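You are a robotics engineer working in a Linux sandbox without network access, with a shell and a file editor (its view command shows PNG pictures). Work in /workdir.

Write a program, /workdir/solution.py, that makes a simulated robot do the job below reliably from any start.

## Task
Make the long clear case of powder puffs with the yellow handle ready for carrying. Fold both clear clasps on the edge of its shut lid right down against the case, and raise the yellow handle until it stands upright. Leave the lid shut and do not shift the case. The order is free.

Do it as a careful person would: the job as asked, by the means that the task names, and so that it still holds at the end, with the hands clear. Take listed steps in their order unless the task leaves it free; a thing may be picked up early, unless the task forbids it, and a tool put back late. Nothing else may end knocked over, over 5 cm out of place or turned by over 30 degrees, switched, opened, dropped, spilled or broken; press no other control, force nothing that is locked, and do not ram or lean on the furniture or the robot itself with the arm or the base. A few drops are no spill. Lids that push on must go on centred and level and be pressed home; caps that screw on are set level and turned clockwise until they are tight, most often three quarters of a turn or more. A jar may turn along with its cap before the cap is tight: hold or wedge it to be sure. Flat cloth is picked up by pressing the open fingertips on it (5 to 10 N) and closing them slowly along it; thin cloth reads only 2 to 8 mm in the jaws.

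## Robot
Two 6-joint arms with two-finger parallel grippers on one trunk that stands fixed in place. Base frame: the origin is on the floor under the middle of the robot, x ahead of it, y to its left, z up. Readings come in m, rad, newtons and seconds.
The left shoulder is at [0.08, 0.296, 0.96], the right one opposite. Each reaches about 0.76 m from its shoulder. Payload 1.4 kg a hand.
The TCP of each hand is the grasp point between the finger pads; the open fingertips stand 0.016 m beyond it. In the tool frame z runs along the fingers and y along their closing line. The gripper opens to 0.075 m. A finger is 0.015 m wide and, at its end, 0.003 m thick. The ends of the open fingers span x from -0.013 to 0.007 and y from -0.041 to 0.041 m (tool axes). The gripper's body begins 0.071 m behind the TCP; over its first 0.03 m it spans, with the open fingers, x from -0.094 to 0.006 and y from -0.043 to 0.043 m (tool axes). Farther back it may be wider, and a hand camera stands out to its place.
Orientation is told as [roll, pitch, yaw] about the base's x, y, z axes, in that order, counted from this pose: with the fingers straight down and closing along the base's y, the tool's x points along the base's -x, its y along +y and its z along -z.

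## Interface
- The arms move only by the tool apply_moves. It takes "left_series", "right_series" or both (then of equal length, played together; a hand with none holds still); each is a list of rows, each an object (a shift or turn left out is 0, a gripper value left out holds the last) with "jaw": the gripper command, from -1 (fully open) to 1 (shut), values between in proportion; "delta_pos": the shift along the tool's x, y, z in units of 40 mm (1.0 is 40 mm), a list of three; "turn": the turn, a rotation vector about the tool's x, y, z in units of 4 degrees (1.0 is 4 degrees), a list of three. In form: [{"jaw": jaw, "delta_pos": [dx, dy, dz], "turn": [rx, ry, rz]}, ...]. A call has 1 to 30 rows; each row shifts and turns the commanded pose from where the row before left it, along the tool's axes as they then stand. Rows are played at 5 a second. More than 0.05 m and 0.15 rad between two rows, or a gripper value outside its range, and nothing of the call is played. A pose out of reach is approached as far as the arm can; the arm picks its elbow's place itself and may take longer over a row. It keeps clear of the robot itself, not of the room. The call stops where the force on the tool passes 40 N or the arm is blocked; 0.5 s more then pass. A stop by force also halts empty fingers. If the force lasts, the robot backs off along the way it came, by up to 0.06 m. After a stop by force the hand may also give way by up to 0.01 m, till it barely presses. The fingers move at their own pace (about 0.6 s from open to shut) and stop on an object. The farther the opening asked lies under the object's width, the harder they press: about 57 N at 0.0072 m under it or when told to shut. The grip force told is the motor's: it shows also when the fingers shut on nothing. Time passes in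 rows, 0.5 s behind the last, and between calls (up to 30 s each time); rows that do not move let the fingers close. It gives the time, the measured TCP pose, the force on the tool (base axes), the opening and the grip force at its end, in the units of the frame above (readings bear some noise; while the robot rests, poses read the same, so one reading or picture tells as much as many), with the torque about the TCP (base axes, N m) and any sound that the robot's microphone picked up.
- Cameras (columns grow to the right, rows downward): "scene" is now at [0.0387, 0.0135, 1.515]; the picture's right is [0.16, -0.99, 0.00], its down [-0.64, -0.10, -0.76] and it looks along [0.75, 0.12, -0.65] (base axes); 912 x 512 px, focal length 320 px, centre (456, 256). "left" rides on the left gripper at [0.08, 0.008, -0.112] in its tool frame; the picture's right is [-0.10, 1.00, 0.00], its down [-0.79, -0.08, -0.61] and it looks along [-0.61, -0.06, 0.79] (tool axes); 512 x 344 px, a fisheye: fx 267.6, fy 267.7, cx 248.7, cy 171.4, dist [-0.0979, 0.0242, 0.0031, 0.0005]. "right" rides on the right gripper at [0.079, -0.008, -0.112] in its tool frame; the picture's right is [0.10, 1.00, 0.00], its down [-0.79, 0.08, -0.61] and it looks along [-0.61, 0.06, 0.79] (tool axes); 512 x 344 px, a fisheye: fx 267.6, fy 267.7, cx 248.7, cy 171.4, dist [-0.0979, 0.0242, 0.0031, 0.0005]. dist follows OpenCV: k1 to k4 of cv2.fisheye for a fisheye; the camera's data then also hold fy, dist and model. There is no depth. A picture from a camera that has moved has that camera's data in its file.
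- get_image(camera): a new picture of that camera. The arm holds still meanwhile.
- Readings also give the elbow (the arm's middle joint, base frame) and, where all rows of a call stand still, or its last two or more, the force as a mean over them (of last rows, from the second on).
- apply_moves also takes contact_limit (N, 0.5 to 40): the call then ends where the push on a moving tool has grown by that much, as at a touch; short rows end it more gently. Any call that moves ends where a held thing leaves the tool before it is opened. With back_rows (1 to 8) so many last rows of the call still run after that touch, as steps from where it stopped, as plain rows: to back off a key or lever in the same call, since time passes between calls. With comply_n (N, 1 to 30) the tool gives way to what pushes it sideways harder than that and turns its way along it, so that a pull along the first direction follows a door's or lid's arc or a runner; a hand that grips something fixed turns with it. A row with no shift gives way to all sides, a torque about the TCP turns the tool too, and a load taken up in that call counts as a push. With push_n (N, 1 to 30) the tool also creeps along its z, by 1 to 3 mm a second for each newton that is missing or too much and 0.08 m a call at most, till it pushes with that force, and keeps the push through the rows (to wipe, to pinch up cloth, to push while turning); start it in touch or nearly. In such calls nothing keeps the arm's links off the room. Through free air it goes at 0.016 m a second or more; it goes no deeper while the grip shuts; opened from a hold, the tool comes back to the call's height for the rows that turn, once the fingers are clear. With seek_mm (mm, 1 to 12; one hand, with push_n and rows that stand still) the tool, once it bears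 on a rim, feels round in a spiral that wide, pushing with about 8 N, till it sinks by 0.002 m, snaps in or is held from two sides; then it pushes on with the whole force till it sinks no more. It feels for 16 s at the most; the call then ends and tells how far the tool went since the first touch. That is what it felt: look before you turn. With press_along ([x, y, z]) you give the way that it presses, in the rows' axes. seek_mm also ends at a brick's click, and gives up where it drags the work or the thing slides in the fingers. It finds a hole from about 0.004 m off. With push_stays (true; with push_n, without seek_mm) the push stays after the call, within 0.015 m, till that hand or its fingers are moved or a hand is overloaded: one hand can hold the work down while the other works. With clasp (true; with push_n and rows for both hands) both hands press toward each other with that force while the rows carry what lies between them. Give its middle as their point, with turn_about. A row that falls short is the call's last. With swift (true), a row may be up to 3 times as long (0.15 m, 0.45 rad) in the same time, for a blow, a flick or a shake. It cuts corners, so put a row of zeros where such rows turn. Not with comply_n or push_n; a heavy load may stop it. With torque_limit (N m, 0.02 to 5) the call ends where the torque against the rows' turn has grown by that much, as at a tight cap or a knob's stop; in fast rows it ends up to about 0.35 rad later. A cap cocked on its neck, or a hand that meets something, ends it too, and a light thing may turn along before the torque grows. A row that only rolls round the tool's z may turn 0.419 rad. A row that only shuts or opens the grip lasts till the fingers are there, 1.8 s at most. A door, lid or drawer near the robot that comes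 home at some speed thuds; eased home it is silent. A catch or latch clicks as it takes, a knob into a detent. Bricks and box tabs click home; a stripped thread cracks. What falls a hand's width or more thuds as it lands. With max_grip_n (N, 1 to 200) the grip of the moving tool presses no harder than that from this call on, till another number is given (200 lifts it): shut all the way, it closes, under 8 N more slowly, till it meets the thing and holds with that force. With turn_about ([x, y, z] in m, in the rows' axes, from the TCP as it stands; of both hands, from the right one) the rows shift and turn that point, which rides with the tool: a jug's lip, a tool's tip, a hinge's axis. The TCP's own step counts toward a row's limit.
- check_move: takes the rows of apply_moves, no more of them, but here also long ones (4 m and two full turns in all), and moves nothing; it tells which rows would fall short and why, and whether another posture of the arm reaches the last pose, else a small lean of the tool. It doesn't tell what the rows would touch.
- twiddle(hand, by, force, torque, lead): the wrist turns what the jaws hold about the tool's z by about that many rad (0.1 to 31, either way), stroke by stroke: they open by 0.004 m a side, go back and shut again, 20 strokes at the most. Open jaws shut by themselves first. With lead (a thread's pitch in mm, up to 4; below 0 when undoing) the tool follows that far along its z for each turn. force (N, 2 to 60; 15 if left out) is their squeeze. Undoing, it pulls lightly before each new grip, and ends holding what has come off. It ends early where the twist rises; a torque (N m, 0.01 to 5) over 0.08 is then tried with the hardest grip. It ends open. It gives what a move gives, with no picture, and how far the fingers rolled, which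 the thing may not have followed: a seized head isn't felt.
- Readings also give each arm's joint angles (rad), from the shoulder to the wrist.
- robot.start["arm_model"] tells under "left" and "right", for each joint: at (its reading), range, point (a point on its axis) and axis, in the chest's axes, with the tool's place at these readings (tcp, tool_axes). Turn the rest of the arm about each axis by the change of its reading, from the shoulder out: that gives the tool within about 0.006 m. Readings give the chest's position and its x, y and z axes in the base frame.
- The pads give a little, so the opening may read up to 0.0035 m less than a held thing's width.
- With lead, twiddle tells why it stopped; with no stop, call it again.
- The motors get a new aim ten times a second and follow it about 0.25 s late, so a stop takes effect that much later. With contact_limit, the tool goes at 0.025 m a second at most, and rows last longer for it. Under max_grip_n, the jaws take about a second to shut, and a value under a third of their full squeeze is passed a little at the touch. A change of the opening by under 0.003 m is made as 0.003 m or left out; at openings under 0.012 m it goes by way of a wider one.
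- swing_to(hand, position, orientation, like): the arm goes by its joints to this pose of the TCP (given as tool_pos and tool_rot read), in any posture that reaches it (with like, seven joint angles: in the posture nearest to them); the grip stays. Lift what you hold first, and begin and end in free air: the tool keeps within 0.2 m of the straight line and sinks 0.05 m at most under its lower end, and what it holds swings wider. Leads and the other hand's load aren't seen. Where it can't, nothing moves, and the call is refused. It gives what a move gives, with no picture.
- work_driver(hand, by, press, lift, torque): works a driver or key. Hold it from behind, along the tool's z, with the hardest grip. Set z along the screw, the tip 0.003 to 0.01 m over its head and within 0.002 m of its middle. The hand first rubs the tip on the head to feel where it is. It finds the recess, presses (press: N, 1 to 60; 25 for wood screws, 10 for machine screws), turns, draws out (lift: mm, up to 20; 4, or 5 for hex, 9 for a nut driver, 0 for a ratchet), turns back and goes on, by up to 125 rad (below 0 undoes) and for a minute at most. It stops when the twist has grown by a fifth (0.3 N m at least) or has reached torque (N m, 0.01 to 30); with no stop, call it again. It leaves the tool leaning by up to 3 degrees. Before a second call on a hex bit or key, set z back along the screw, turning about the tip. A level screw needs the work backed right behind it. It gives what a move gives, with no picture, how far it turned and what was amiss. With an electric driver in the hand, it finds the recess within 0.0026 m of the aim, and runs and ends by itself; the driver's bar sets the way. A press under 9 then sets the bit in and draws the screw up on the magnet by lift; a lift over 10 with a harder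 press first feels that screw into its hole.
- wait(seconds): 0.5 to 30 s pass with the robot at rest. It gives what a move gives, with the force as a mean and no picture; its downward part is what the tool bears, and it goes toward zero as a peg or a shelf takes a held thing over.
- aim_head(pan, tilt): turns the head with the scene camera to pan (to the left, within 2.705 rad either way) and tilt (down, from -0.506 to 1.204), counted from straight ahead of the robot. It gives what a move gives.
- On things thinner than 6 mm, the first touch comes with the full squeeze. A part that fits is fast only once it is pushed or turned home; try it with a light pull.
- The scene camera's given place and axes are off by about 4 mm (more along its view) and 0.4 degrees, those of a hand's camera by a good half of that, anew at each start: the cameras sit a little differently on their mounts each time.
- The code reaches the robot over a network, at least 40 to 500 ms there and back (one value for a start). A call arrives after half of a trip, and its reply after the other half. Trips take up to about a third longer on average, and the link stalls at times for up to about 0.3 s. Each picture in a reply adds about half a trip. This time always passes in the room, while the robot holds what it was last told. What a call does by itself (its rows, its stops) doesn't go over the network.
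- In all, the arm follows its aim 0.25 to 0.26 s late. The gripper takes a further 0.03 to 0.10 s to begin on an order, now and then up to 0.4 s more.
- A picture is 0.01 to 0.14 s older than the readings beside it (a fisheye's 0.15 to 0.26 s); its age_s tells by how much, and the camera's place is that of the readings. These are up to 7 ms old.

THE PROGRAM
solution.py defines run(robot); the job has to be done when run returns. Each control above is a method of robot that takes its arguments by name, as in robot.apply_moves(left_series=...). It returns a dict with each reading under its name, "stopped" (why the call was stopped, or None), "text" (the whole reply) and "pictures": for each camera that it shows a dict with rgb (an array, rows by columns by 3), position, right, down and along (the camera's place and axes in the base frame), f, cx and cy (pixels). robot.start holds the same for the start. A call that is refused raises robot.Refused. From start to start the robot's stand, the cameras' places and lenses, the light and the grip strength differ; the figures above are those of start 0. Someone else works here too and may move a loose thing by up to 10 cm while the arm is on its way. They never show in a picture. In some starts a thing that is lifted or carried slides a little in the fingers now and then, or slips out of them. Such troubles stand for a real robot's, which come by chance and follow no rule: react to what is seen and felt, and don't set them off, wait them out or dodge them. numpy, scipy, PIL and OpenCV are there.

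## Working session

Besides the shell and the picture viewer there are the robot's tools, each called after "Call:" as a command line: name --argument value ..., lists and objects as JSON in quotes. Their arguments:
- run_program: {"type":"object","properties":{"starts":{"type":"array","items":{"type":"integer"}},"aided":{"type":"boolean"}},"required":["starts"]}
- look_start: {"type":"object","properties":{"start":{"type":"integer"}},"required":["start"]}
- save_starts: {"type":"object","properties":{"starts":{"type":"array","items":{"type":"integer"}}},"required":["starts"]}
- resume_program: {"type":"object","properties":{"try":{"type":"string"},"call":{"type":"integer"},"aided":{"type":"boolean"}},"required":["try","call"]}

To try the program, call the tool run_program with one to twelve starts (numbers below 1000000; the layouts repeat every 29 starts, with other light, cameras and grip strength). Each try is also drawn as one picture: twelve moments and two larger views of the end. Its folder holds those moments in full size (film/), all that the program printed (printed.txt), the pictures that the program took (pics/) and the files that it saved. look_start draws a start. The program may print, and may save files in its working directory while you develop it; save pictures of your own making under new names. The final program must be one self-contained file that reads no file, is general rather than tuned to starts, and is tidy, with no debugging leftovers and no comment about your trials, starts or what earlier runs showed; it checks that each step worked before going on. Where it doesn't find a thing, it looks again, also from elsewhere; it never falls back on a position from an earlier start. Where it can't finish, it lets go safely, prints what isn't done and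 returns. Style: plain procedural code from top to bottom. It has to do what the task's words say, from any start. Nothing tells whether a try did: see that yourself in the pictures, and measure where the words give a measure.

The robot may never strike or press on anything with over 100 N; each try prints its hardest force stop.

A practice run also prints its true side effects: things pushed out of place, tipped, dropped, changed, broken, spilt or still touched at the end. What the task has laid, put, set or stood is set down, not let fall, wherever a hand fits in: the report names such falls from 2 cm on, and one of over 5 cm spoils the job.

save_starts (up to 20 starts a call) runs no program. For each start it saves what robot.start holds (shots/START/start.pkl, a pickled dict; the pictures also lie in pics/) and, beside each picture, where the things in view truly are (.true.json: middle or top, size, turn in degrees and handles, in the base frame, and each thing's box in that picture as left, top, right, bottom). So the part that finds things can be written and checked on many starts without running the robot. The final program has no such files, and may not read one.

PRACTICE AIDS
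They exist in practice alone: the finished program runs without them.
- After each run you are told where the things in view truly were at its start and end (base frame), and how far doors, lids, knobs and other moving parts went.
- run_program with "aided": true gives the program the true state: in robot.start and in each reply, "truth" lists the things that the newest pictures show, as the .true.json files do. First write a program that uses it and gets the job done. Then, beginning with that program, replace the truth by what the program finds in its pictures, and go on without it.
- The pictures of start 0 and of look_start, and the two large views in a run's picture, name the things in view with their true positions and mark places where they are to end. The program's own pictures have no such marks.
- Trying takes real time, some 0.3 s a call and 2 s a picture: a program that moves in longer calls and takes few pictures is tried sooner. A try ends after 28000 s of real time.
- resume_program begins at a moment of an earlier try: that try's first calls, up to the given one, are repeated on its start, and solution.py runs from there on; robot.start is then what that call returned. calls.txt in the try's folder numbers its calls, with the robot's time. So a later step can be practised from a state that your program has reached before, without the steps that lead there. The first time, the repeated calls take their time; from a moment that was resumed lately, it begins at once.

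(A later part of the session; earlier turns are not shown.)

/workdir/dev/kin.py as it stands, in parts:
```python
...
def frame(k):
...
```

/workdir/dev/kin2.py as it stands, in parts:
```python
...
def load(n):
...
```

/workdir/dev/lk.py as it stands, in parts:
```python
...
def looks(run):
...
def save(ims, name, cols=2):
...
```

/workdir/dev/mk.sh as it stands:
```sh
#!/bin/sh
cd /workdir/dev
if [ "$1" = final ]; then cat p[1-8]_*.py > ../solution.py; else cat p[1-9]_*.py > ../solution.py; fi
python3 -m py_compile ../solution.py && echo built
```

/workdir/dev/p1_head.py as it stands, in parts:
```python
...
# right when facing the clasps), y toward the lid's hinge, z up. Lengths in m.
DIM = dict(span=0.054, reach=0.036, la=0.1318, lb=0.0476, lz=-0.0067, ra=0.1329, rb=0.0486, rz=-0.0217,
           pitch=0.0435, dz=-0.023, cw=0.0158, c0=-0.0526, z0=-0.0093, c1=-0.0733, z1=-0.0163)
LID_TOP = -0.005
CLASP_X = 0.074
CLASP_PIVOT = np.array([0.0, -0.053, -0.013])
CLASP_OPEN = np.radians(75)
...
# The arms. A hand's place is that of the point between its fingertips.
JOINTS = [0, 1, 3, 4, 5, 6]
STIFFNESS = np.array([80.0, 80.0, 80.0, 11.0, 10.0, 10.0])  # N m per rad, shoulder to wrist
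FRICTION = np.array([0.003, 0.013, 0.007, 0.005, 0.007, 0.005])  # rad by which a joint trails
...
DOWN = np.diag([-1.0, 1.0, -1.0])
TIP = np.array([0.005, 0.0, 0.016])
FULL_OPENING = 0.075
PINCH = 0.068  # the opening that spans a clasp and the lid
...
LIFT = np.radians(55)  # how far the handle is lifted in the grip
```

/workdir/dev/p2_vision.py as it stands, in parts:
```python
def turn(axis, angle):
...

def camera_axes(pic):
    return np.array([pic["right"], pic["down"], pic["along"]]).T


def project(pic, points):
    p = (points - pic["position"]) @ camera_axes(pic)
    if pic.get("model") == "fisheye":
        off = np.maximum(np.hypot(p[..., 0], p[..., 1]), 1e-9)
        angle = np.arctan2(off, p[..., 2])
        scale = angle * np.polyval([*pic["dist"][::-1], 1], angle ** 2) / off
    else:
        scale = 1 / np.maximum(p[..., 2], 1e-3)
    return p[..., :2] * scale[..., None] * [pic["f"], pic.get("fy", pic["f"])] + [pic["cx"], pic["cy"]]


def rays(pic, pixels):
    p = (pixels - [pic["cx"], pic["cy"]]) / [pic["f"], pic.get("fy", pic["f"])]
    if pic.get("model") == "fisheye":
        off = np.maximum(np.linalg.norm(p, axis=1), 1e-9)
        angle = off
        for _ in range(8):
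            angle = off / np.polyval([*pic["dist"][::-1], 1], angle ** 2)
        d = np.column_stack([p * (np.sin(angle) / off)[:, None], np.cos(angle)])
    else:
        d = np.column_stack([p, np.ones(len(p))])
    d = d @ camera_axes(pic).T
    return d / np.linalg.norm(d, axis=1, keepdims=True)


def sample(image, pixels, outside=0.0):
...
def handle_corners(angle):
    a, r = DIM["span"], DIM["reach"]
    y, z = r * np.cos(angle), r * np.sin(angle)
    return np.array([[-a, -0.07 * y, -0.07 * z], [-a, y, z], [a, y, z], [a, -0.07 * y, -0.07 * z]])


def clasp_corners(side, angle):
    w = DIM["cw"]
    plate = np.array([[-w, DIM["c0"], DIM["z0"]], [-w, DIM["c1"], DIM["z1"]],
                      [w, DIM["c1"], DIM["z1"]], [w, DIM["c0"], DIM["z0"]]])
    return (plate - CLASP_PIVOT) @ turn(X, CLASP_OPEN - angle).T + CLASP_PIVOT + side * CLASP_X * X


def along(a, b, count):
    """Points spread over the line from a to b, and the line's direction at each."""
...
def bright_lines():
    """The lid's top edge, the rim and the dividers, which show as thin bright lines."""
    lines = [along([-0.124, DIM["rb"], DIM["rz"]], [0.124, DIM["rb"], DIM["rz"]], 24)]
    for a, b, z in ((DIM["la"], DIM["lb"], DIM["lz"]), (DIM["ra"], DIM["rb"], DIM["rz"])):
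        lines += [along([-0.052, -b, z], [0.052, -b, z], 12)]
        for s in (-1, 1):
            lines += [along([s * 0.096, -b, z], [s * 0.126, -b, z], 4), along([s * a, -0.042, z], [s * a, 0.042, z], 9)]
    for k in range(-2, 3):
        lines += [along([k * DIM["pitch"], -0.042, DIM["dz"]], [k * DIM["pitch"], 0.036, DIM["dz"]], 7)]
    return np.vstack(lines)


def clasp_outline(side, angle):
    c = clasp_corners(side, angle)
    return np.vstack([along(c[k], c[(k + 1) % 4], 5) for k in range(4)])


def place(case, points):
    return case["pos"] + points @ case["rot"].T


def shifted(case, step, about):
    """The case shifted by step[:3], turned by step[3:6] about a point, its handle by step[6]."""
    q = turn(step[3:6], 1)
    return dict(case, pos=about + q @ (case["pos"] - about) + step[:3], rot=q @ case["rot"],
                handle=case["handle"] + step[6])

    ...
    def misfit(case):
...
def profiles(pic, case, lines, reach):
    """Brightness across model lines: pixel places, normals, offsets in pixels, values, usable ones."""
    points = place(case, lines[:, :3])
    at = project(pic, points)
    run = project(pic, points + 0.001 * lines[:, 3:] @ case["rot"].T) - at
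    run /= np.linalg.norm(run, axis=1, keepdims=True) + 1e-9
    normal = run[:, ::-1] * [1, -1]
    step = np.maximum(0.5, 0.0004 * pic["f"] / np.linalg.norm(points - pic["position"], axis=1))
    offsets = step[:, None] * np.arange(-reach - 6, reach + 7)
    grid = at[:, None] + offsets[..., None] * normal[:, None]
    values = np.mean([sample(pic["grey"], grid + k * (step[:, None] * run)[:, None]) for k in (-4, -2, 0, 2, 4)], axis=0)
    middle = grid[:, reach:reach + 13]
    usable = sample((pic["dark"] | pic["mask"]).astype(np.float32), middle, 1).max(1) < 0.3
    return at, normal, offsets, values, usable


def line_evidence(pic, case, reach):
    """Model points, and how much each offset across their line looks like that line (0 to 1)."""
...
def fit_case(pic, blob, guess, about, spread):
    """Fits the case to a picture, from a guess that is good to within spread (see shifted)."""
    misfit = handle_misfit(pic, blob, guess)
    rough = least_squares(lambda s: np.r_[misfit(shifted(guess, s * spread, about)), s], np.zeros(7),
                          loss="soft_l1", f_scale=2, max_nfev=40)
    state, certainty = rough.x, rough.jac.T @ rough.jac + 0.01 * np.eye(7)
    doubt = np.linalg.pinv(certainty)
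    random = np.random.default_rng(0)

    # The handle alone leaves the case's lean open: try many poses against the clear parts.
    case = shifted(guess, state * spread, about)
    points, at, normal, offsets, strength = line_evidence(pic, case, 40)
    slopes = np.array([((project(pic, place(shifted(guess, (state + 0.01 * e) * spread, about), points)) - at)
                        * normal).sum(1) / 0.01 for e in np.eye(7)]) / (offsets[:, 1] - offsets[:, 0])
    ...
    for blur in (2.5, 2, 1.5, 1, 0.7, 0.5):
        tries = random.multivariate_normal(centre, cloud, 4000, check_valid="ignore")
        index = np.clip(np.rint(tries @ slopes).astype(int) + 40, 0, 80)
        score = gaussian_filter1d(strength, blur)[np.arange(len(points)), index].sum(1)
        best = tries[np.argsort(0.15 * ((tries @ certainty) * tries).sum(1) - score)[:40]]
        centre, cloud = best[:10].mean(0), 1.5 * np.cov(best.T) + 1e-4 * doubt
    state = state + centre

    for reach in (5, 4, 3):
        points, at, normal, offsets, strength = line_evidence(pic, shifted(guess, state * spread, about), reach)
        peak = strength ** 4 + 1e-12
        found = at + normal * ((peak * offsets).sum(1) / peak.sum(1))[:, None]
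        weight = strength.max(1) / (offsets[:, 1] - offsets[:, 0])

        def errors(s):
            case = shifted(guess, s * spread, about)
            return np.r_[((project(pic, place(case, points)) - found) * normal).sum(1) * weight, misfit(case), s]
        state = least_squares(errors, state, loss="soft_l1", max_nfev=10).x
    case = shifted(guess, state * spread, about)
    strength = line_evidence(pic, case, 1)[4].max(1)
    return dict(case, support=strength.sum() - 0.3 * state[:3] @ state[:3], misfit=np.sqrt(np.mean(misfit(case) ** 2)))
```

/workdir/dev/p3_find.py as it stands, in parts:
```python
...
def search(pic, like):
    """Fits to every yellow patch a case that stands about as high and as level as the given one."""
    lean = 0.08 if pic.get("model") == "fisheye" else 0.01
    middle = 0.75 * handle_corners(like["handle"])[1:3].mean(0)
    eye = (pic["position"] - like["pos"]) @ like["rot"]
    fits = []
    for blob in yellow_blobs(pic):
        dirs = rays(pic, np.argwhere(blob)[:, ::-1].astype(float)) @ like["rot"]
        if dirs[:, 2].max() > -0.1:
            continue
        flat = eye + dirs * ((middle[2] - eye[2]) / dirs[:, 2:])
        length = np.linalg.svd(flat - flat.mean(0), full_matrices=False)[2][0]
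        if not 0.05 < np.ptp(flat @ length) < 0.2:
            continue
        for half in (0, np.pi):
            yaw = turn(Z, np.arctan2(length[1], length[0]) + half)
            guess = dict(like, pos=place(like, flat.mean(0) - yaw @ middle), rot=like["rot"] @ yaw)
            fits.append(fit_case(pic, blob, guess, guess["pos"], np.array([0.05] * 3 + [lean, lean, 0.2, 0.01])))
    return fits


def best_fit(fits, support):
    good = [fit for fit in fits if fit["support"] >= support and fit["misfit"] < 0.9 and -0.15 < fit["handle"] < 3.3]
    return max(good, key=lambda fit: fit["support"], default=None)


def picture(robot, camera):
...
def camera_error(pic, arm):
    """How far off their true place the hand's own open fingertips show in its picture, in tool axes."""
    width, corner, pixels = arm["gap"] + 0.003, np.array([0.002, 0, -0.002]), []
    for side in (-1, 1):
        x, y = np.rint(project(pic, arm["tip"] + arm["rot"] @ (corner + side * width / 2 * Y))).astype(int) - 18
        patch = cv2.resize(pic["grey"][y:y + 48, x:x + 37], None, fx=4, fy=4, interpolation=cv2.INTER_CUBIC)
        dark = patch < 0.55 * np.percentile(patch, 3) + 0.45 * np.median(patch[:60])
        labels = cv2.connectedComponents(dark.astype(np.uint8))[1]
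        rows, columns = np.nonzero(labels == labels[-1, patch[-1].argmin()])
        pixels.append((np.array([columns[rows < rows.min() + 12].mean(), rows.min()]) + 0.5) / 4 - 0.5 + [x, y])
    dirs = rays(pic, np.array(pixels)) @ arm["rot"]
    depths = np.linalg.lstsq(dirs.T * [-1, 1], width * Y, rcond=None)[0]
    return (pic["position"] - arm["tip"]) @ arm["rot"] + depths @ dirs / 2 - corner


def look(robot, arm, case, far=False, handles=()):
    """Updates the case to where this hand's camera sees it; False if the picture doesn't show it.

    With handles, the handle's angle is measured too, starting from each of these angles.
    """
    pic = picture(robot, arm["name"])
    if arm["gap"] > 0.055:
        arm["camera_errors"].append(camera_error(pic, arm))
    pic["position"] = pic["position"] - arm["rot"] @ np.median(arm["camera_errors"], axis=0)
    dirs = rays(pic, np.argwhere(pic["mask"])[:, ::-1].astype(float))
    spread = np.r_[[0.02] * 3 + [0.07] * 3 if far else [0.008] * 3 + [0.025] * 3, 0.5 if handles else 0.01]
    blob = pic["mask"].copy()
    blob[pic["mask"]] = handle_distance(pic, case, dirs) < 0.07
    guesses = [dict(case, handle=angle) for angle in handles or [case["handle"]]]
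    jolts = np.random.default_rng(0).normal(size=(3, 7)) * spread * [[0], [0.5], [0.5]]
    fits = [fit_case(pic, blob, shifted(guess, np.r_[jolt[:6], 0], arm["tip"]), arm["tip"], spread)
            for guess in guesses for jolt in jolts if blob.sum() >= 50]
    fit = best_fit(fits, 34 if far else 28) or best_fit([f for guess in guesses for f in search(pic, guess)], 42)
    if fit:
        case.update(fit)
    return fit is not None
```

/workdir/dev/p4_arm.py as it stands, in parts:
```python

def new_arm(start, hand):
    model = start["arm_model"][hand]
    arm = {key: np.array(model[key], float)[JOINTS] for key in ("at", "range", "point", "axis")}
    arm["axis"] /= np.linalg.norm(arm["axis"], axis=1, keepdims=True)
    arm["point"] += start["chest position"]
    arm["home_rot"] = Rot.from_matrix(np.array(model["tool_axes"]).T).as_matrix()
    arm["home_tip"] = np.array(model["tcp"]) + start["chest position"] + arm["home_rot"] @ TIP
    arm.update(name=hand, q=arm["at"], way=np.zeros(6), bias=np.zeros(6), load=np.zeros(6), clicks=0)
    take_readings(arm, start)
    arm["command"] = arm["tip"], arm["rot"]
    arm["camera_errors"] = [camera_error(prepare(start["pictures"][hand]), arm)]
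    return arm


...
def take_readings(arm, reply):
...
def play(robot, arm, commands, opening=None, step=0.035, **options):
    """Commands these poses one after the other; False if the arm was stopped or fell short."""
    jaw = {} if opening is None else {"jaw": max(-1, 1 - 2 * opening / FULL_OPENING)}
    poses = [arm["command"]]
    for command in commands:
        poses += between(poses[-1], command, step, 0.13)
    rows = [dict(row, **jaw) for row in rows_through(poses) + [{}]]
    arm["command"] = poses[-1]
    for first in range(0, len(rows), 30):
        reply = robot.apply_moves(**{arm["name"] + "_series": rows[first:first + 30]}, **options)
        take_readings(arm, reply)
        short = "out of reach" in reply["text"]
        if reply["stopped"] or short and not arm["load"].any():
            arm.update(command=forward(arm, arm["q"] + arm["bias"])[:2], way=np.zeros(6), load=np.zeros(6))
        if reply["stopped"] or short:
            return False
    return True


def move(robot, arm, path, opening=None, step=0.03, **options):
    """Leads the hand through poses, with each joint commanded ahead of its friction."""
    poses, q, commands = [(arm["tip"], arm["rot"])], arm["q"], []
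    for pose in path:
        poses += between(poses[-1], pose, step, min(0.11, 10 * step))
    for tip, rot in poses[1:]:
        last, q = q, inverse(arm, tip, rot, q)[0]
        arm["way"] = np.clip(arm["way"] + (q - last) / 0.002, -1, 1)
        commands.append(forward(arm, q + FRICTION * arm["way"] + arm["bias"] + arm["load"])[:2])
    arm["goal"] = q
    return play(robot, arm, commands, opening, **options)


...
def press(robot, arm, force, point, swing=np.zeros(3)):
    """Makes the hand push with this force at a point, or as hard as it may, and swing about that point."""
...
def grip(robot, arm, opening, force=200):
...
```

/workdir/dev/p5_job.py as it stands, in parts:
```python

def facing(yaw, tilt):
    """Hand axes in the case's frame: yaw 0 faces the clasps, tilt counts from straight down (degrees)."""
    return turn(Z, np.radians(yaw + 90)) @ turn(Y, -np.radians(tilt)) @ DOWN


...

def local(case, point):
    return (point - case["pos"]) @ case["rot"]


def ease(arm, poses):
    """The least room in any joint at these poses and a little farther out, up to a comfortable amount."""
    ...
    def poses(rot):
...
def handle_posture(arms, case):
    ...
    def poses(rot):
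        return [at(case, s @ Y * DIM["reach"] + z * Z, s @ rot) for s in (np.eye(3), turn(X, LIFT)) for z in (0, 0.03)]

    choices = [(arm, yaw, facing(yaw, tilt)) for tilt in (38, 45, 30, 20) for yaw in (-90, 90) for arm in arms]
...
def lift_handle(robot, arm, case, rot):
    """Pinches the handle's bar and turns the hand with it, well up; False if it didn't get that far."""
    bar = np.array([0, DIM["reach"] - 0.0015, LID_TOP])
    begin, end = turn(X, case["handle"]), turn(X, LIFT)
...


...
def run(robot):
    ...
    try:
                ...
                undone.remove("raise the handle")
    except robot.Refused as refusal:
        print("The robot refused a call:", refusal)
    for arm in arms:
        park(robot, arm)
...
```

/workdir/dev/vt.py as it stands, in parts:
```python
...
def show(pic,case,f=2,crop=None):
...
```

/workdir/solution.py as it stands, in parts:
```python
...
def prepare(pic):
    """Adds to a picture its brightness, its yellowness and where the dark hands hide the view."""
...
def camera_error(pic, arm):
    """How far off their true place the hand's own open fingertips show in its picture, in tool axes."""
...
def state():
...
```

```bash
cd /workdir/dev; mkdir -p keep; cp p[1-5]_*.py keep/; python3 - <<'EOF'
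def edit(name, *pairs):
    s = open(name).read()
    for old, new in pairs:
        assert s.count(old) == 1, (name, old, s.count(old))
        s = s.replace(old, new)
    open(name, 'w').write(s)

edit('p1_head.py',
('''DIM = dict(span=0.054, reach=0.036, la=0.1318, lb=0.0476, lz=-0.0067, ra=0.1329, rb=0.0486, rz=-0.0217,
           pitch=0.0435, dz=-0.023, cw=0.0158, c0=-0.0526, z0=-0.0093, c1=-0.0733, z1=-0.0163)
LID_TOP = -0.005
CLASP_X = 0.074
''', '''# A case is a dict: pos and rot place this frame, handle and clasps are angles in rad.
HANDLE_SPAN, HANDLE_REACH = 0.054, 0.036  # half the bar's length, and its distance from the pivots
LID_TOP = -0.005
LID_EDGE = (0.1318, 0.0476, -0.0067)  # half length, half width, height
RIM = (0.1329, 0.0486, -0.0217)
DIVIDER_PITCH, DIVIDER_TOP = 0.0435, -0.023
CLASP_X = 0.074
CLASP_PLATE = np.array([[-0.0158, -0.0526, -0.0093], [-0.0158, -0.0733, -0.0163],
                        [0.0158, -0.0733, -0.0163], [0.0158, -0.0526, -0.0093]])  # its corners when open
'''),
('''JOINTS = [0, 1, 3, 4, 5, 6]
''', '''JOINTS = [0, 1, 3, 4, 5, 6]  # the readings of the six joints that move
'''),
('''TIP = np.array([0.005, 0.0, 0.016])
''', '''TIP = np.array([0.005, 0.0, 0.016])  # from the TCP, in tool axes
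'''))

edit('p2_vision.py',
('''def camera_axes(pic):
''', '''# Seeing the case

def camera_axes(pic):
'''),
('''def project(pic, points):
''', '''def project(pic, points):
    """The pixels at which points of the base frame show."""
'''),
('''def rays(pic, pixels):
''', '''def rays(pic, pixels):
    """The directions, in the base frame, in which pixels look."""
'''),
('''    a, r = DIM["span"], DIM["reach"]
    y, z = r * np.cos(angle), r * np.sin(angle)
''', '''    a, y, z = HANDLE_SPAN, HANDLE_REACH * np.cos(angle), HANDLE_REACH * np.sin(angle)
'''),
('''def clasp_corners(side, angle):
    w = DIM["cw"]
    plate = np.array([[-w, DIM["c0"], DIM["z0"]], [-w, DIM["c1"], DIM["z1"]],
                      [w, DIM["c1"], DIM["z1"]], [w, DIM["c0"], DIM["z0"]]])
    return (plate - CLASP_PIVOT) @ turn(X, CLASP_OPEN - angle).T + CLASP_PIVOT + side * CLASP_X * X


''', ''),
('''    lines = [along([-0.124, DIM["rb"], DIM["rz"]], [0.124, DIM["rb"], DIM["rz"]], 24)]
    for a, b, z in ((DIM["la"], DIM["lb"], DIM["lz"]), (DIM["ra"], DIM["rb"], DIM["rz"])):
        lines += [along([-0.052, -b, z], [0.052, -b, z], 12)]
        for s in (-1, 1):
            lines += [along([s * 0.096, -b, z], [s * 0.126, -b, z], 4), along([s * a, -0.042, z], [s * a, 0.042, z], 9)]
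    for k in range(-2, 3):
        lines += [along([k * DIM["pitch"], -0.042, DIM["dz"]], [k * DIM["pitch"], 0.036, DIM["dz"]], 7)]
''', '''    lines = [along([-0.124, *RIM[1:]], [0.124, *RIM[1:]], 24)]
    for a, b, z in (LID_EDGE, RIM):
        lines.append(along([-0.052, -b, z], [0.052, -b, z], 12))
        for side in (-1, 1):
            lines.append(along([side * 0.096, -b, z], [side * 0.126, -b, z], 4))
            lines.append(along([side * a, -0.042, z], [side * a, 0.042, z], 9))
    for x in DIVIDER_PITCH * np.arange(-2, 3):
        lines.append(along([x, -0.042, DIVIDER_TOP], [x, 0.036, DIVIDER_TOP], 7))
'''),
('''    c = clasp_corners(side, angle)
    return np.vstack([along(c[k], c[(k + 1) % 4], 5) for k in range(4)])
''', '''    corners = (CLASP_PLATE - CLASP_PIVOT) @ turn(X, CLASP_OPEN - angle).T + CLASP_PIVOT + side * CLASP_X * X
    return np.vstack([along(corners[k], corners[(k + 1) % 4], 5) for k in range(4)])
'''),
('''def place(case, points):
    return case["pos"] + points @ case["rot"].T
''', '''def place(case, points):
    """From the case's frame to the base frame."""
    return case["pos"] + points @ case["rot"].T


def local(case, points):
    """From the base frame to the case's frame."""
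    return (points - case["pos"]) @ case["rot"]
'''),
('''    values = np.mean([sample(pic["grey"], grid + k * (step[:, None] * run)[:, None]) for k in (-4, -2, 0, 2, 4)], axis=0)
''', '''    values = np.mean([sample(pic["grey"], grid + k * (step[:, None] * run)[:, None]) for k in range(-4, 5, 2)], 0)
'''),
('''    """Fits the case to a picture, from a guess that is good to within spread (see shifted)."""
''', '''    """Fits the case to a picture, from a guess that is good to within spread (see shifted).

    The fit also holds its support (how many model points were found) and its handle's misfit.
    """
'''),
('''    for reach in (5, 4, 3):
''', '''    # Then draw the model's lines onto the nearest lines of the picture.
    for reach in (5, 4, 3):
'''),
('''    strength = line_evidence(pic, case, 1)[4].max(1)
    return dict(case, support=strength.sum() - 0.3 * state[:3] @ state[:3], misfit=np.sqrt(np.mean(misfit(case) ** 2)))
''', '''    support = line_evidence(pic, case, 1)[4].max(1).sum() - 0.3 * state[:3] @ state[:3]
    return dict(case, support=support, misfit=np.sqrt(np.mean(misfit(case) ** 2)))
'''))

edit('p3_find.py',
('''    eye = (pic["position"] - like["pos"]) @ like["rot"]
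''', '''    eye = local(like, pic["position"])
'''),
('''def best_fit(fits, support):
''', '''def best_fit(fits, support):
    """The best of the fits that have at least this support and make sense, or None."""
'''),
('''    fit = best_fit(fits, 34 if far else 28) or best_fit([f for guess in guesses for f in search(pic, guess)], 42)
''', '''    fit = best_fit(fits, 34 if far else 28) or best_fit([f for guess in guesses for f in search(pic, guess)], 42)
'''))

edit('p4_arm.py',
('''def new_arm(start, hand):
''', '''# Moving the arms

def new_arm(start, hand):
    """What is known of an arm: its joints' axes, its readings and what it was last commanded."""
'''),
('''    arm["command"] = poses[-1]
    for first in range(0, len(rows), 30):
        reply = robot.apply_moves(**{arm["name"] + "_series": rows[first:first + 30]}, **options)
        take_readings(arm, reply)
''', '''    for first in range(0, len(rows), 30):
        reply = robot.apply_moves(**{arm["name"] + "_series": rows[first:first + 30]}, **options)
        take_readings(arm, reply)
        arm["command"] = poses[:first + 31][-1]
'''),
('''def move(robot, arm, path, opening=None, step=0.03, **options):
''', '''def move(robot, arm, path, opening=None, step=0.03):
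'''),
('''    return play(robot, arm, commands, opening, **options)
''', '''    return play(robot, arm, commands, opening)
'''))

edit('p5_job.py',
('''def facing(yaw, tilt):
''', '''# The job

def facing(yaw, tilt):
'''),
('''def local(case, point):
    return (point - case["pos"]) @ case["rot"]


''', ''),
('''s @ Y * DIM["reach"] + z * Z, s @ rot) for s in (np.eye(3), turn(X, LIFT)) for z in (0, 0.03)]
''', '''s @ Y * HANDLE_REACH + z * Z, s @ rot) for s in (np.eye(3), turn(X, LIFT)) for z in (0, 0.03)]
'''),
('DIM["reach"] - 0.0015', 'HANDLE_REACH - 0.0015'),
('''    except robot.Refused as refusal:
        print("The robot refused a call:", refusal)
''', '''    except Exception as trouble:
        print("Giving up:", repr(trouble))
        for arm in arms:
            press(robot, arm, 0 * Z, arm["tip"])
            grip(robot, arm, arm["gap"] + 0.02)
'''))
EOF
grep -n DIM p*.py; ./mk.sh final; awk 'length > 120 {print FILENAME": "FNR": "length}' ../solution.py; python3 -m pyflakes ../solution.py 2>&1 | head; wc -l ../solution.py; cat vb.py | head -30; ls ../shots | wc -l
```

```text
built
python3.13: No module named pyflakes
696 ../solution.py
import sys; sys.path.insert(0,'/workdir/dev')
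from lk import *
from multiprocessing import Pool
def job(l):
    pic=prepare(l['pic']); case=l['after'] if l['ok'] else l['before']
    T=l['T']
    if T: case=dict(case,clasps=T['clasps'])
    blob = pic["mask"].copy(); blob[blob] = handle_distance(pic, case, rays(pic, np.argwhere(blob)[:, ::-1].astype(float))) < 0.07
    far='survey' in l['who']; hd=0.5 if T and T['handle']>.3 else .01
    sp=np.r_[[0.02]*3+[0.07]*3 if far else [0.008]*3+[0.025]*3,hd]
    ref=fit_case(pic,blob,case,l['tip'],sp); rng=np.random.default_rng(l['n']); fits=[ref]
    for k in range(5):
        g=shifted(ref,rng.normal(size=7)*np.r_[sp[:6]*.7,0 if hd<.1 else .2],l['tip']); fits.append(fit_case(pic,blob,g,l['tip'],sp))
    ref=max(fits,key=lambda f:f['support'])
    E=np.array([np.r_[np.linalg.norm(local(f,l['tip'])-local(ref,l['tip']))*1000,np.degrees(Rot.from_matrix(ref['rot'].T@f['rot']).magnitude()),f['support'],np.degrees(f['handle']-(T['handle'] if T else 0)),f['misfit']] for f in fits[1:]])
    return l['run'],l['n'],l['hand'],far,ref['support'],E
if __name__=='__main__':
    LL=[];seen={}
    for l in sum((looks(r) for r in sys.argv[1:]),[]):
        k=(l['run'],l['hand']); seen[k]=seen.get(k,0)+1
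        if l['hand']=='left' or seen[k]<=6: LL.append(l)
    with Pool(2) as p: R=p.map(job,LL)
    for hand in ('right','left'):
        for far in (True,False):
            r=[x for x in R if x[2]==hand and x[3]==far]
            if not r: continue
            E=np.vstack([x[5] for x in r])
            print(hand,'far' if far else 'near',len(r),'ref sup',np.percentile([x[4] for x in r],[0,10,50]),'pos',np.percentile(E[:,0],[50,90,97,100]),'rot',np.percentile(E[:,1],[50,90,97,100]),'H',np.percentile(E[:,3],[0,10,50,90,100]),'mis',E[:,4].max().round(2))
    for x in R:
        bad=x[5][x[5][:,0]>(10 if x[3] else 3.5)]
29
```

Call:
save_starts --starts '[100,101,102,103,104,105,106,107,108,109,110,111,112,113,114,115,116,117,118,121]'

```text
shots/100: start.pkl, pics/000_scene.true.json, pics/000_right.true.json, pics/000_left.true.json
shots/101: start.pkl, pics/000_scene.true.json, pics/000_right.true.json, pics/000_left.true.json
shots/102: start.pkl, pics/000_scene.true.json, pics/000_right.true.json, pics/000_left.true.json
shots/103: start.pkl, pics/000_scene.true.json, pics/000_right.true.json, pics/000_left.true.json
shots/104: start.pkl, pics/000_scene.true.json, pics/000_right.true.json, pics/000_left.true.json
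shots/105: start.pkl, pics/000_scene.true.json, pics/000_right.true.json, pics/000_left.true.json
shots/106: start.pkl, pics/000_scene.true.json, pics/000_right.true.json, pics/000_left.true.json
shots/107: start.pkl, pics/000_scene.true.json, pics/000_right.true.json, pics/000_left.true.json
shots/108: start.pkl, pics/000_scene.true.json, pics/000_right.true.json, pics/000_left.true.json
shots/109: start.pkl, pics/000_scene.true.json, pics/000_right.true.json, pics/000_left.true.json
shots/110: start.pkl, pics/000_scene.true.json, pics/000_right.true.json, pics/000_left.true.json
shots/111: start.pkl, pics/000_scene.true.json, pics/000_right.true.json, pics/000_left.true.json
shots/112: start.pkl, pics/000_scene.true.json, pics/000_right.true.json, pics/000_left.true.json
shots/113: start.pkl, pics/000_scene.true.json, pics/000_right.true.json, pics/000_left.true.json
shots/114: start.pkl, pics/000_scene.true.json, pics/000_right.true.json, pics/000_left.true.json
shots/115: start.pkl, pics/000_scene.true.json, pics/000_right.true.json, pics/000_left.true.json
shots/116: start.pkl, pics/000_scene.true.json, pics/000_right.true.json, pics/000_left.true.json
shots/117: start.pkl, pics/000_scene.true.json, pics/000_right.true.json, pics/000_left.true.json
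shots/118: start.pkl, pics/000_scene.true.json, pics/000_right.true.json, pics/000_left.true.json
shots/121: start.pkl, pics/000_scene.true.json, pics/000_right.true.json, pics/000_left.true.json
```

Call:
save_starts --starts '[200,201,202,203,204,205,206,207,208,209,210,211,212,213,214,215,216,217,225,237]'

```text
shots/200: start.pkl, pics/000_scene.true.json, pics/000_right.true.json, pics/000_left.true.json
shots/201: start.pkl, pics/000_scene.true.json, pics/000_right.true.json, pics/000_left.true.json
shots/202: start.pkl, pics/000_scene.true.json, pics/000_right.true.json, pics/000_left.true.json
shots/203: start.pkl, pics/000_scene.true.json, pics/000_right.true.json, pics/000_left.true.json
shots/204: start.pkl, pics/000_scene.true.json, pics/000_right.true.json, pics/000_left.true.json
shots/205: start.pkl, pics/000_scene.true.json, pics/000_right.true.json, pics/000_left.true.json
shots/206: start.pkl, pics/000_scene.true.json, pics/000_right.true.json, pics/000_left.true.json
shots/207: start.pkl, pics/000_scene.true.json, pics/000_right.true.json, pics/000_left.true.json
shots/208: start.pkl, pics/000_scene.true.json, pics/000_right.true.json, pics/000_left.true.json
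shots/209: start.pkl, pics/000_scene.true.json, pics/000_right.true.json, pics/000_left.true.json
shots/210: start.pkl, pics/000_scene.true.json, pics/000_right.true.json, pics/000_left.true.json
shots/211: start.pkl, pics/000_scene.true.json, pics/000_right.true.json, pics/000_left.true.json
shots/212: start.pkl, pics/000_scene.true.json, pics/000_right.true.json, pics/000_left.true.json
shots/213: start.pkl, pics/000_scene.true.json, pics/000_right.true.json, pics/000_left.true.json
shots/214: start.pkl, pics/000_scene.true.json, pics/000_right.true.json, pics/000_left.true.json
shots/215: start.pkl, pics/000_scene.true.json, pics/000_right.true.json, pics/000_left.true.json
shots/216: start.pkl, pics/000_scene.true.json, pics/000_right.true.json, pics/000_left.true.json
shots/217: start.pkl, pics/000_scene.true.json, pics/000_right.true.json, pics/000_left.true.json
shots/225: start.pkl, pics/000_scene.true.json, pics/000_right.true.json, pics/000_left.true.json
shots/237: start.pkl, pics/000_scene.true.json, pics/000_right.true.json, pics/000_left.true.json
```

```bash
cd /workdir/dev; cat > fs.py <<'EOF'
import sys, glob, json, pickle, os
os.environ['OMP_NUM_THREADS']='1'
sys.path.insert(0,'/workdir'); sys.dont_write_bytecode=True
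from solution import *
from multiprocessing import Pool
def job(d):
    st=pickle.load(open(d+'/start.pkl','rb'))
    T={x['name']:x for f in glob.glob(d+'/pics/*.true.json') for x in (lambda j: j if isinstance(j,list) else j.get('things', j.get('truth')))(json.load(open(f)))}
    arms=[new_arm(st,h) for h in ('left','right')]
    like=dict(pos=0.8*Z,rot=np.eye(3),handle=0.0,clasps=[CLASP_OPEN,CLASP_OPEN])
    fits=[f for p in st['pictures'].values() for f in search(prepare(p),like)]
    c=best_fit(fits,50); h=T['carry handle']
    ce=np.array([a['camera_errors'][0] for a in arms])*1000
    if c is None: return d,None,None,max([f['support'] for f in fits],default=0),0,ce
    ang=np.degrees(np.arccos(np.clip(c['rot'][:,0]@np.array(h['axis'])/np.linalg.norm(h['axis']),-1,1)))
    other=max([f['support'] for f in fits if f['misfit']<0.9 and (np.linalg.norm(f['pos']-c['pos'])>0.06 or f['rot'][:,0]@c['rot'][:,0]<0.5)],default=0)
    return d,np.linalg.norm(c['pos']-h['pivot'])*1000,ang,c['support'],other,ce
if __name__=='__main__':
    with Pool(2) as p: R=p.map(job,sorted(glob.glob('/workdir/shots/*')))
    np.set_printoptions(precision=1,suppress=True)
    ok=[r for r in R if r[1] is not None]
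    print(len(ok),'of',len(R),'found; not found:',[(r[0][15:],round(r[3])) for r in R if r[1] is None])
    A=np.array([r[1:5] for r in ok]); print('pos err, yaw err, support, best wrong fit (min/median/max)\n',np.percentile(A,[0,50,100],axis=0).T)
    print('least margin',(A[:,2]-A[:,3]).min())
    C=np.array([r[5] for r in R]); print('camera errors min/median/max\n',np.percentile(C,[0,50,100],axis=0).reshape(3,6))
    print([(r[0][15:],round(r[1]),round(r[2],1)) for r in ok if r[1]>30 or r[2]>6])
EOF
time python3 fs.py
```

```text
69 of 69 found; not found: []
pos err, yaw err, support, best wrong fit (min/median/max)
 [[  1.6  10.8  31.3]
 [  0.1   0.7   4.4]
 [ 56.8  86.7 100.7]
 [  0.    0.   34.8]]
least margin 32.30818973510609
camera errors min/median/max
 [[-6.5 -3.9 -4.6 -7.3 -4.6 -5.7]
 [-0.6 -0.6 -0.4 -0.5 -0.4  0.7]
 [ 4.2  3.2 13.3  4.3  3.8  6.1]]
[('121', 31, np.float64(4.3)), ('237', 31, np.float64(4.4))]
real	0m18.877s
user	0m34.581s
sys	0m0.757s
```

```bash
cd /workdir/dev; cat > ce.py <<'EOF'
import sys, glob, pickle
sys.path.insert(0,'/workdir'); sys.dont_write_bytecode=True
from solution import *
from PIL import Image
np.set_printoptions(precision=1,suppress=True)
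R=[]
for d in sorted(glob.glob('/workdir/shots/*')):
    st=pickle.load(open(d+'/start.pkl','rb'))
    for h in ('left','right'):
        a=new_arm(st,h); R.append((abs(a['camera_errors'][0][2]),d[15:],h,a['camera_errors'][0]*1000,st['pictures'][h],a))
R.sort(key=lambda r:-r[0]); tiles=[]
for _,d,h,e,p,a in R[:6]:
    print(d,h,e); row=[]
    pic=prepare(p)
    for side in (-1,1):
        x,y=np.rint(project(pic,a['tip']+a['rot']@(np.array([0.002,0,-0.002])+side*(a['gap']+0.003)/2*Y))).astype(int)-18
        row.append(cv2.resize(p['rgb'][y:y+48,x:x+37],None,fx=4,fy=4,interpolation=cv2.INTER_CUBIC))
    tiles.append(np.vstack(row))
Image.fromarray(np.hstack(tiles)).save('/workdir/dev/ce.png')
print('sd',np.std([r[3] for r in R[1:]],axis=0))
# in runs: the start's sample against the later ones
D=[]
for f in sorted(glob.glob('/workdir/runs/03[012]*/looks.pkl')):
    L=pickle.load(open(f,'rb'))
    for h in ('left','right'):
        E=np.array([camera_error(prepare(l['pic']),dict(tip=l['tip'],rot=l['rot'],gap=l['gap'])) for l in L['looks'] if l['hand']==h and l['gap']>0.055])
        if len(E)>2:
            dev=(E-np.median(E,axis=0))*1000; D+= [(np.linalg.norm(x),f.split('/')[-2],h,k,x) for k,x in enumerate(dev)]
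D.sort(key=lambda d:-d[0]); print(len(D),np.percentile([d[0] for d in D],[50,90,97,100]))
for d in D[:8]: print(d[1:])
EOF
python3 ce.py
```

```text
211 left [-6.5 -0.9 13.3]
12 right [-3.3 -0.8  6.1]
22 right [ 3.   3.1 -5.7]
208 right [-5.4 -2.1  5.5]
27 left [-5.1 -0.7  5.3]
24 right [-3.8  3.1  5.2]
sd [2.1 1.6 2.4]
266 [ 0.4  1.6 12.1 14.6]
('032_start2', 'right', 5, array([-5.9, -1. , 13.3]))
('030_start22', 'right', 2, array([-5.4, -2.7, 12.4]))
('031_start39', 'right', 2, array([-5.6, -2.3, 12. ]))
('032_start22', 'right', 5, array([-4.1, -2.7, 12.5]))
('031_start36', 'right', 2, array([-4.5, -2.1, 11.7]))
('031_start37', 'right', 2, array([-3.3, -2.6, 12. ]))
('032_start1', 'right', 5, array([-4.4, -2.8, 11.4]))
('031_start33', 'right', 2, array([-3.6, -2.2, 11.6]))
```

View /workdir/dev/ce.png

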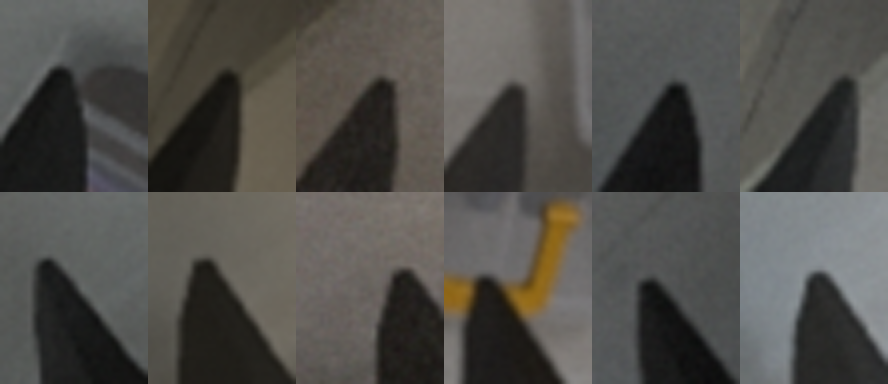

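```bash
cd /workdir/dev; cat > ce2.py <<'EOF'
import sys, glob, pickle
sys.path.insert(0,'/workdir'); sys.dont_write_bytecode=True
from solution import *
from PIL import Image
np.set_printoptions(precision=1,suppress=True,linewidth=200)
def cam(pic, arm, share, info=None):
    width, corner, pixels = arm["gap"] + 0.003, np.array([0.002, 0, -0.002]), []
    for side in (-1, 1):
        x, y = np.rint(project(pic, arm["tip"] + arm["rot"] @ (corner + side * width / 2 * Y))).astype(int) - 18
        patch = cv2.resize(pic["grey"][y:y + 48, x:x + 37], None, fx=4, fy=4, interpolation=cv2.INTER_CUBIC)
        dark = patch < (1-share) * np.percentile(patch, 3) + share * np.median(patch[:60])
        labels = cv2.connectedComponents(dark.astype(np.uint8))[1]
        rows, columns = np.nonzero(labels == labels[-1, patch[-1].argmin()])
        pixels.append((np.array([columns[rows < rows.min() + 12].mean(), rows.min()]) + 0.5) / 4 - 0.5 + [x, y])
        if info is not None: info.append((np.ptp(columns[rows < rows.min() + 12])/4, np.ptp(columns[rows < rows.min() + 32])/4, cv2.resize(pic['rgb'][y:y+48,x:x+37],None,fx=3,fy=3)))
    dirs = rays(pic, np.array(pixels)) @ arm["rot"]
    depths = np.linalg.lstsq(dirs.T * [-1, 1], width * Y, rcond=None)[0]
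    return (pic["position"] - arm["tip"]) @ arm["rot"] + depths @ dirs / 2 - corner
D=[]
for f in sorted(glob.glob('/workdir/runs/02[6-9]*/looks.pkl')+glob.glob('/workdir/runs/03[012]*/looks.pkl')):
    L=pickle.load(open(f,'rb'))
    for h in ('left','right'):
        ls=[l for l in L['looks'] if l['hand']==h and l['gap']>0.055]
        if len(ls)<3: continue
        out=[]
        for l in ls:
            p=prepare(l['pic']); info=[]; out.append((cam(p,l,0.45,info)*1000,cam(p,l,0.3)*1000,cam(p,l,0.2)*1000,info))
        med=np.median([o[0] for o in out],axis=0)
        D+=[(np.linalg.norm(o[0]-med),np.linalg.norm(o[1]-med),np.linalg.norm(o[2]-med),max(i[0] for i in o[3]),max(i[1] for i in o[3]),np.linalg.norm(o[0]-o[1]),np.vstack([i[2] for i in o[3]])) for o in out]
D.sort(key=lambda d:-d[0]); A=np.array([d[:6] for d in D]); bad=A[:,0]>3
print(len(A),bad.sum()); print('bad: dev45 dev30 dev20 width3 width8 |45-30|\n',A[bad]); print('good percentiles 50/90/99/100\n',np.percentile(A[~bad],[50,90,99,100],axis=0))
Image.fromarray(np.hstack([d[6] for d in D[:16:2]])).save('ce.png')
EOF
python3 ce2.py
```

```text
417 33
bad: dev45 dev30 dev20 width3 width8 |45-30|
 [[17.8  0.4  0.3 18.  24.2 17.6]
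 [15.5  0.9  0.6  9.2 14.8 14.6]
 [14.6  1.9  1.9 22.2 25.8 14. ]
 [14.5  0.7  0.3 16.8 23.5 13.8]
 [13.8  1.1  0.8 14.  19.5 12.8]
 [13.5  1.3  1.  11.8 18.5 12.2]
 [13.4  1.2  0.8 14.2 15.8 12.3]
 [13.   2.4  0.9 17.  18.2 10.6]
 [12.7  1.   0.8 20.  22.  11.7]
 [12.7  0.2  0.3  9.5 10.2 12.8]
 [12.6  2.6  1.4 14.5 16.2 10.1]
 [12.3  0.9  0.5 12.5 13.2 11.4]
 [12.3  3.1  0.4 19.  20.   9.3]
 [12.   1.6  1.5  7.8 10.  11.2]
 [11.9  0.4  0.6  9.8 17.8 11.7]
 [11.6  0.7  0.6 13.2 16.2 11. ]
 [11.6  0.6  0.2 11.  12.5 11. ]
 [11.3  0.1  0.3  9.8 15.2 11.2]
 [11.2  0.7  0.5 15.5 19.2 10.5]
 [10.6  1.6  1.6  6.2 15.  10.4]
 [10.5  4.5  0.8 14.  15.2  6.2]
 [10.2  0.3  0.5 19.  20.8 10.2]
 [ 9.6  0.2  0.3  8.5 12.   9.5]
 [ 9.5  2.3  0.4 14.  15.2  7.2]
 [ 9.3  0.7  0.8  6.2 16.8  9. ]
 [ 9.3  0.4  0.6 17.2 20.2  9.4]
 [ 9.1  0.5  0.2  9.2 11.   8.6]
 [ 9.   0.5  0.4 12.2 14.2  8.5]
 [ 8.9  0.5  0.2 11.5 14.   8.5]
 [ 8.7  0.6  0.3 10.2 11.5  8.2]
 [ 8.7  0.8  0.4 10.8 14.2  7.9]
 [ 8.1  0.9  0.6  9.5 12.2  7.4]
 [ 4.   0.7  0.5 14.  18.5  3.3]]
good percentiles 50/90/99/100
 [[ 0.4  0.5  0.7  6.8 11.2  0.3]
 [ 1.2  1.3  1.4  7.  11.9  0.4]
 [ 1.9  2.1  2.2  7.8 15.5  0.5]
 [ 2.  12.8 13.   8.  19.2 12.8]]
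```

```bash
cd /workdir/dev; cat > ce3.py <<'EOF'
exec(open('ce2.py').read().split('D=[]')[0])
shares=(0.45,0.25,0.2,0.15); D=[]; M=[]
for f in sorted(glob.glob('/workdir/runs/02[6-9]*/looks.pkl')+glob.glob('/workdir/runs/03[012]*/looks.pkl')):
    L=pickle.load(open(f,'rb'))
    for h in ('left','right'):
        ls=[l for l in L['looks'] if l['hand']==h and l['gap']>0.055]
        if len(ls)<3: continue
        E=np.array([[cam(p,l,s)*1000 for s in shares] for l in ls for p in [prepare(l['pic'])]])
        D+=list(np.linalg.norm(E-np.median(E,axis=0),axis=2)); M+=list(E-E[:,:1])
print(shares,'\n',np.percentile(D,[50,90,99,100],axis=0)); print('offset against 0.45\n',np.median(M,axis=0).round(2))
S=[]
for d in sorted(glob.glob('/workdir/shots/*')):
    st=pickle.load(open(d+'/start.pkl','rb'))
    for h in ('left','right'):
        a=new_arm(st,h); p=prepare(st['pictures'][h]); S.append([cam(p,a,s)*1000 for s in shares])
S=np.array(S); print('starts: max |z|',np.abs(S[:,:,2]).max(0),'max diff to 0.25',np.linalg.norm(S-S[:,1:2],axis=2).max(0))
EOF
python3 ce3.py
```

```text
(0.45, 0.25, 0.2, 0.15) 
 [[ 0.4  0.4  0.4  0.4]
 [ 1.8  1.2  1.2  1.3]
 [13.8  2.   1.9  2. ]
 [17.8 12.8 13.  12.9]]
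offset against 0.45
 [[ 0.   0.   0. ]
 [-0.1  0.  -0.3]
 [-0.2  0.  -0.5]
 [-0.2  0.  -0.6]]
starts: max |z| [13.3  5.9  6.   6.1] max diff to 0.25 [12.   0.   0.4  1.5]
```

```bash
cd /workdir/dev; python3 - <<'EOF'
s=open('p3_find.py').read()
for old,new in (('''        dark = patch < 0.55 * np.percentile(patch, 3) + 0.45 * np.median(patch[:60])
''','''        # Only what is nearly black counts as finger, since a dark puff may show right beside it.
        dark = patch < 0.8 * np.percentile(patch, 3) + 0.2 * np.median(patch[:60])
'''),('np.array([0.002, 0, -0.002]), []','np.array([0.002, 0, -0.0025]), []')):
    assert s.count(old)==1; s=s.replace(old,new)
open('p3_find.py','w').write(s)
EOF
./mk.sh final; python3 fs.py | tail -8; cp ../solution.py keep/final1.py; sed -n 1,60p ../solution.py; echo ...; tail -32 ../solution.py; grep -nE "open\(|pickle|truth|import " ../solution.py
```

```text
built
 [ 56.8  86.7 100.7]
 [  0.    0.   34.8]]
least margin 32.30818973510609
camera errors min/median/max
 [[-5.2 -3.9 -4.3 -7.5 -4.6 -5.5]
 [-0.8 -0.6 -0.4 -0.7 -0.4  0.8]
 [ 3.9  3.3  5.3  4.1  3.8  6.2]]
[('121', 31, np.float64(4.3)), ('237', 31, np.float64(4.4))]
"""Makes the clear case ready for carrying: snaps its two clasps shut and raises its handle.

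The case is light and the arms are soft and read their own pose only roughly. So every step is
planned from the working hand's own camera, and a clasp is squeezed between two fingers of one
hand: one fingertip presses on the lid, which also holds the case still, the other closes the clasp.
"""
import cv2
import numpy as np
from scipy.ndimage import gaussian_filter1d, map_coordinates
from scipy.optimize import least_squares
from scipy.spatial.transform import Rotation as Rot

X, Y, Z = np.eye(3)

# The case's own frame: origin midway between the handle's pivots, x along the case (to the
# right when facing the clasps), y toward the lid's hinge, z up. Lengths in m.
# A case is a dict: pos and rot place this frame, handle and clasps are angles in rad.
HANDLE_SPAN, HANDLE_REACH = 0.054, 0.036  # half the bar's length, and its distance from the pivots
LID_TOP = -0.005
LID_EDGE = (0.1318, 0.0476, -0.0067)  # half length, half width, height
RIM = (0.1329, 0.0486, -0.0217)
DIVIDER_PITCH, DIVIDER_TOP = 0.0435, -0.023
CLASP_X = 0.074
CLASP_PLATE = np.array([[-0.0158, -0.0526, -0.0093], [-0.0158, -0.0733, -0.0163],
                        [0.0158, -0.0733, -0.0163], [0.0158, -0.0526, -0.0093]])  # its corners when open
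CLASP_PIVOT = np.array([0.0, -0.053, -0.013])
CLASP_OPEN = np.radians(75)
CLASP_CATCH = np.radians(11)  # where a folded clasp meets its catch

# The arms. A hand's place is that of the point between its fingertips.
JOINTS = [0, 1, 3, 4, 5, 6]  # the readings of the six joints that move
STIFFNESS = np.array([80.0, 80.0, 80.0, 11.0, 10.0, 10.0])  # N m per rad, shoulder to wrist
FRICTION = np.array([0.003, 0.013, 0.007, 0.005, 0.007, 0.005])  # rad by which a joint trails
MOST_WIND_UP = 0.17  # rad from command to joint; a little more, and the upper arm counts as blocked
DOWN = np.diag([-1.0, 1.0, -1.0])
TIP = np.array([0.005, 0.0, 0.016])  # from the TCP, in tool axes
FULL_OPENING = 0.075
PINCH = 0.068  # the opening that spans a clasp and the lid
PUSH = 0.06  # the opening while one finger pushes the handle
LIFT = np.radians(55)  # how far the handle is lifted in the grip


def turn(axis, angle):
    return Rot.from_rotvec(np.asarray(axis) * angle).as_matrix()


# Seeing the case

def camera_axes(pic):
    return np.array([pic["right"], pic["down"], pic["along"]]).T


def project(pic, points):
    """The pixels at which points of the base frame show."""
    p = (points - pic["position"]) @ camera_axes(pic)
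    if pic.get("model") == "fisheye":
        off = np.maximum(np.hypot(p[..., 0], p[..., 1]), 1e-9)
        angle = np.arctan2(off, p[..., 2])
        scale = angle * np.polyval([*pic["dist"][::-1], 1], angle ** 2) / off
    else:
...
        if seen and abs(np.degrees(case["handle"]) - 90) < 3.5:
            return True
        if seen and pushing:
            offset -= np.clip(0.028 * np.cos(case["handle"]), -0.004, 0.004)
    return False


def run(robot):
    arms = [new_arm(robot.start, hand) for hand in ("left", "right")]
    undone = ["shut the left clasp", "shut the right clasp", "raise the handle"]
    like = dict(pos=0.8 * Z, rot=np.eye(3), handle=0.0, clasps=[CLASP_OPEN, CLASP_OPEN])
    try:
        case = find_case(robot, arms, like, [prepare(pic) for pic in robot.start["pictures"].values()])
        if case is None:
            print("The case with the yellow handle is nowhere to be seen.")
        else:
            # The clasps come first: they keep the lid shut while the handle is pulled.
            arm = None
            for side, name in ((-1, "left"), (1, "right")):
                arm = shut_clasp(robot, arms, case, side, arm)
                if arm:
                    undone.remove(f"shut the {name} clasp")
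            if raise_handle(robot, arms, case):
                undone.remove("raise the handle")
    except Exception as trouble:
        print("Giving up:", repr(trouble))
        for arm in arms:
            press(robot, arm, 0 * Z, arm["tip"])
            grip(robot, arm, arm["gap"] + 0.02)
    for arm in arms:
        park(robot, arm)
    print("Not done: " + ", ".join(undone) if undone else "Both clasps clicked shut and the handle stands upright.")
7:import cv2
8:import numpy as np
9:from scipy.ndimage import gaussian_filter1d, map_coordinates
10:from scipy.optimize import least_squares
11:from scipy.spatial.transform import Rotation as Rot
```

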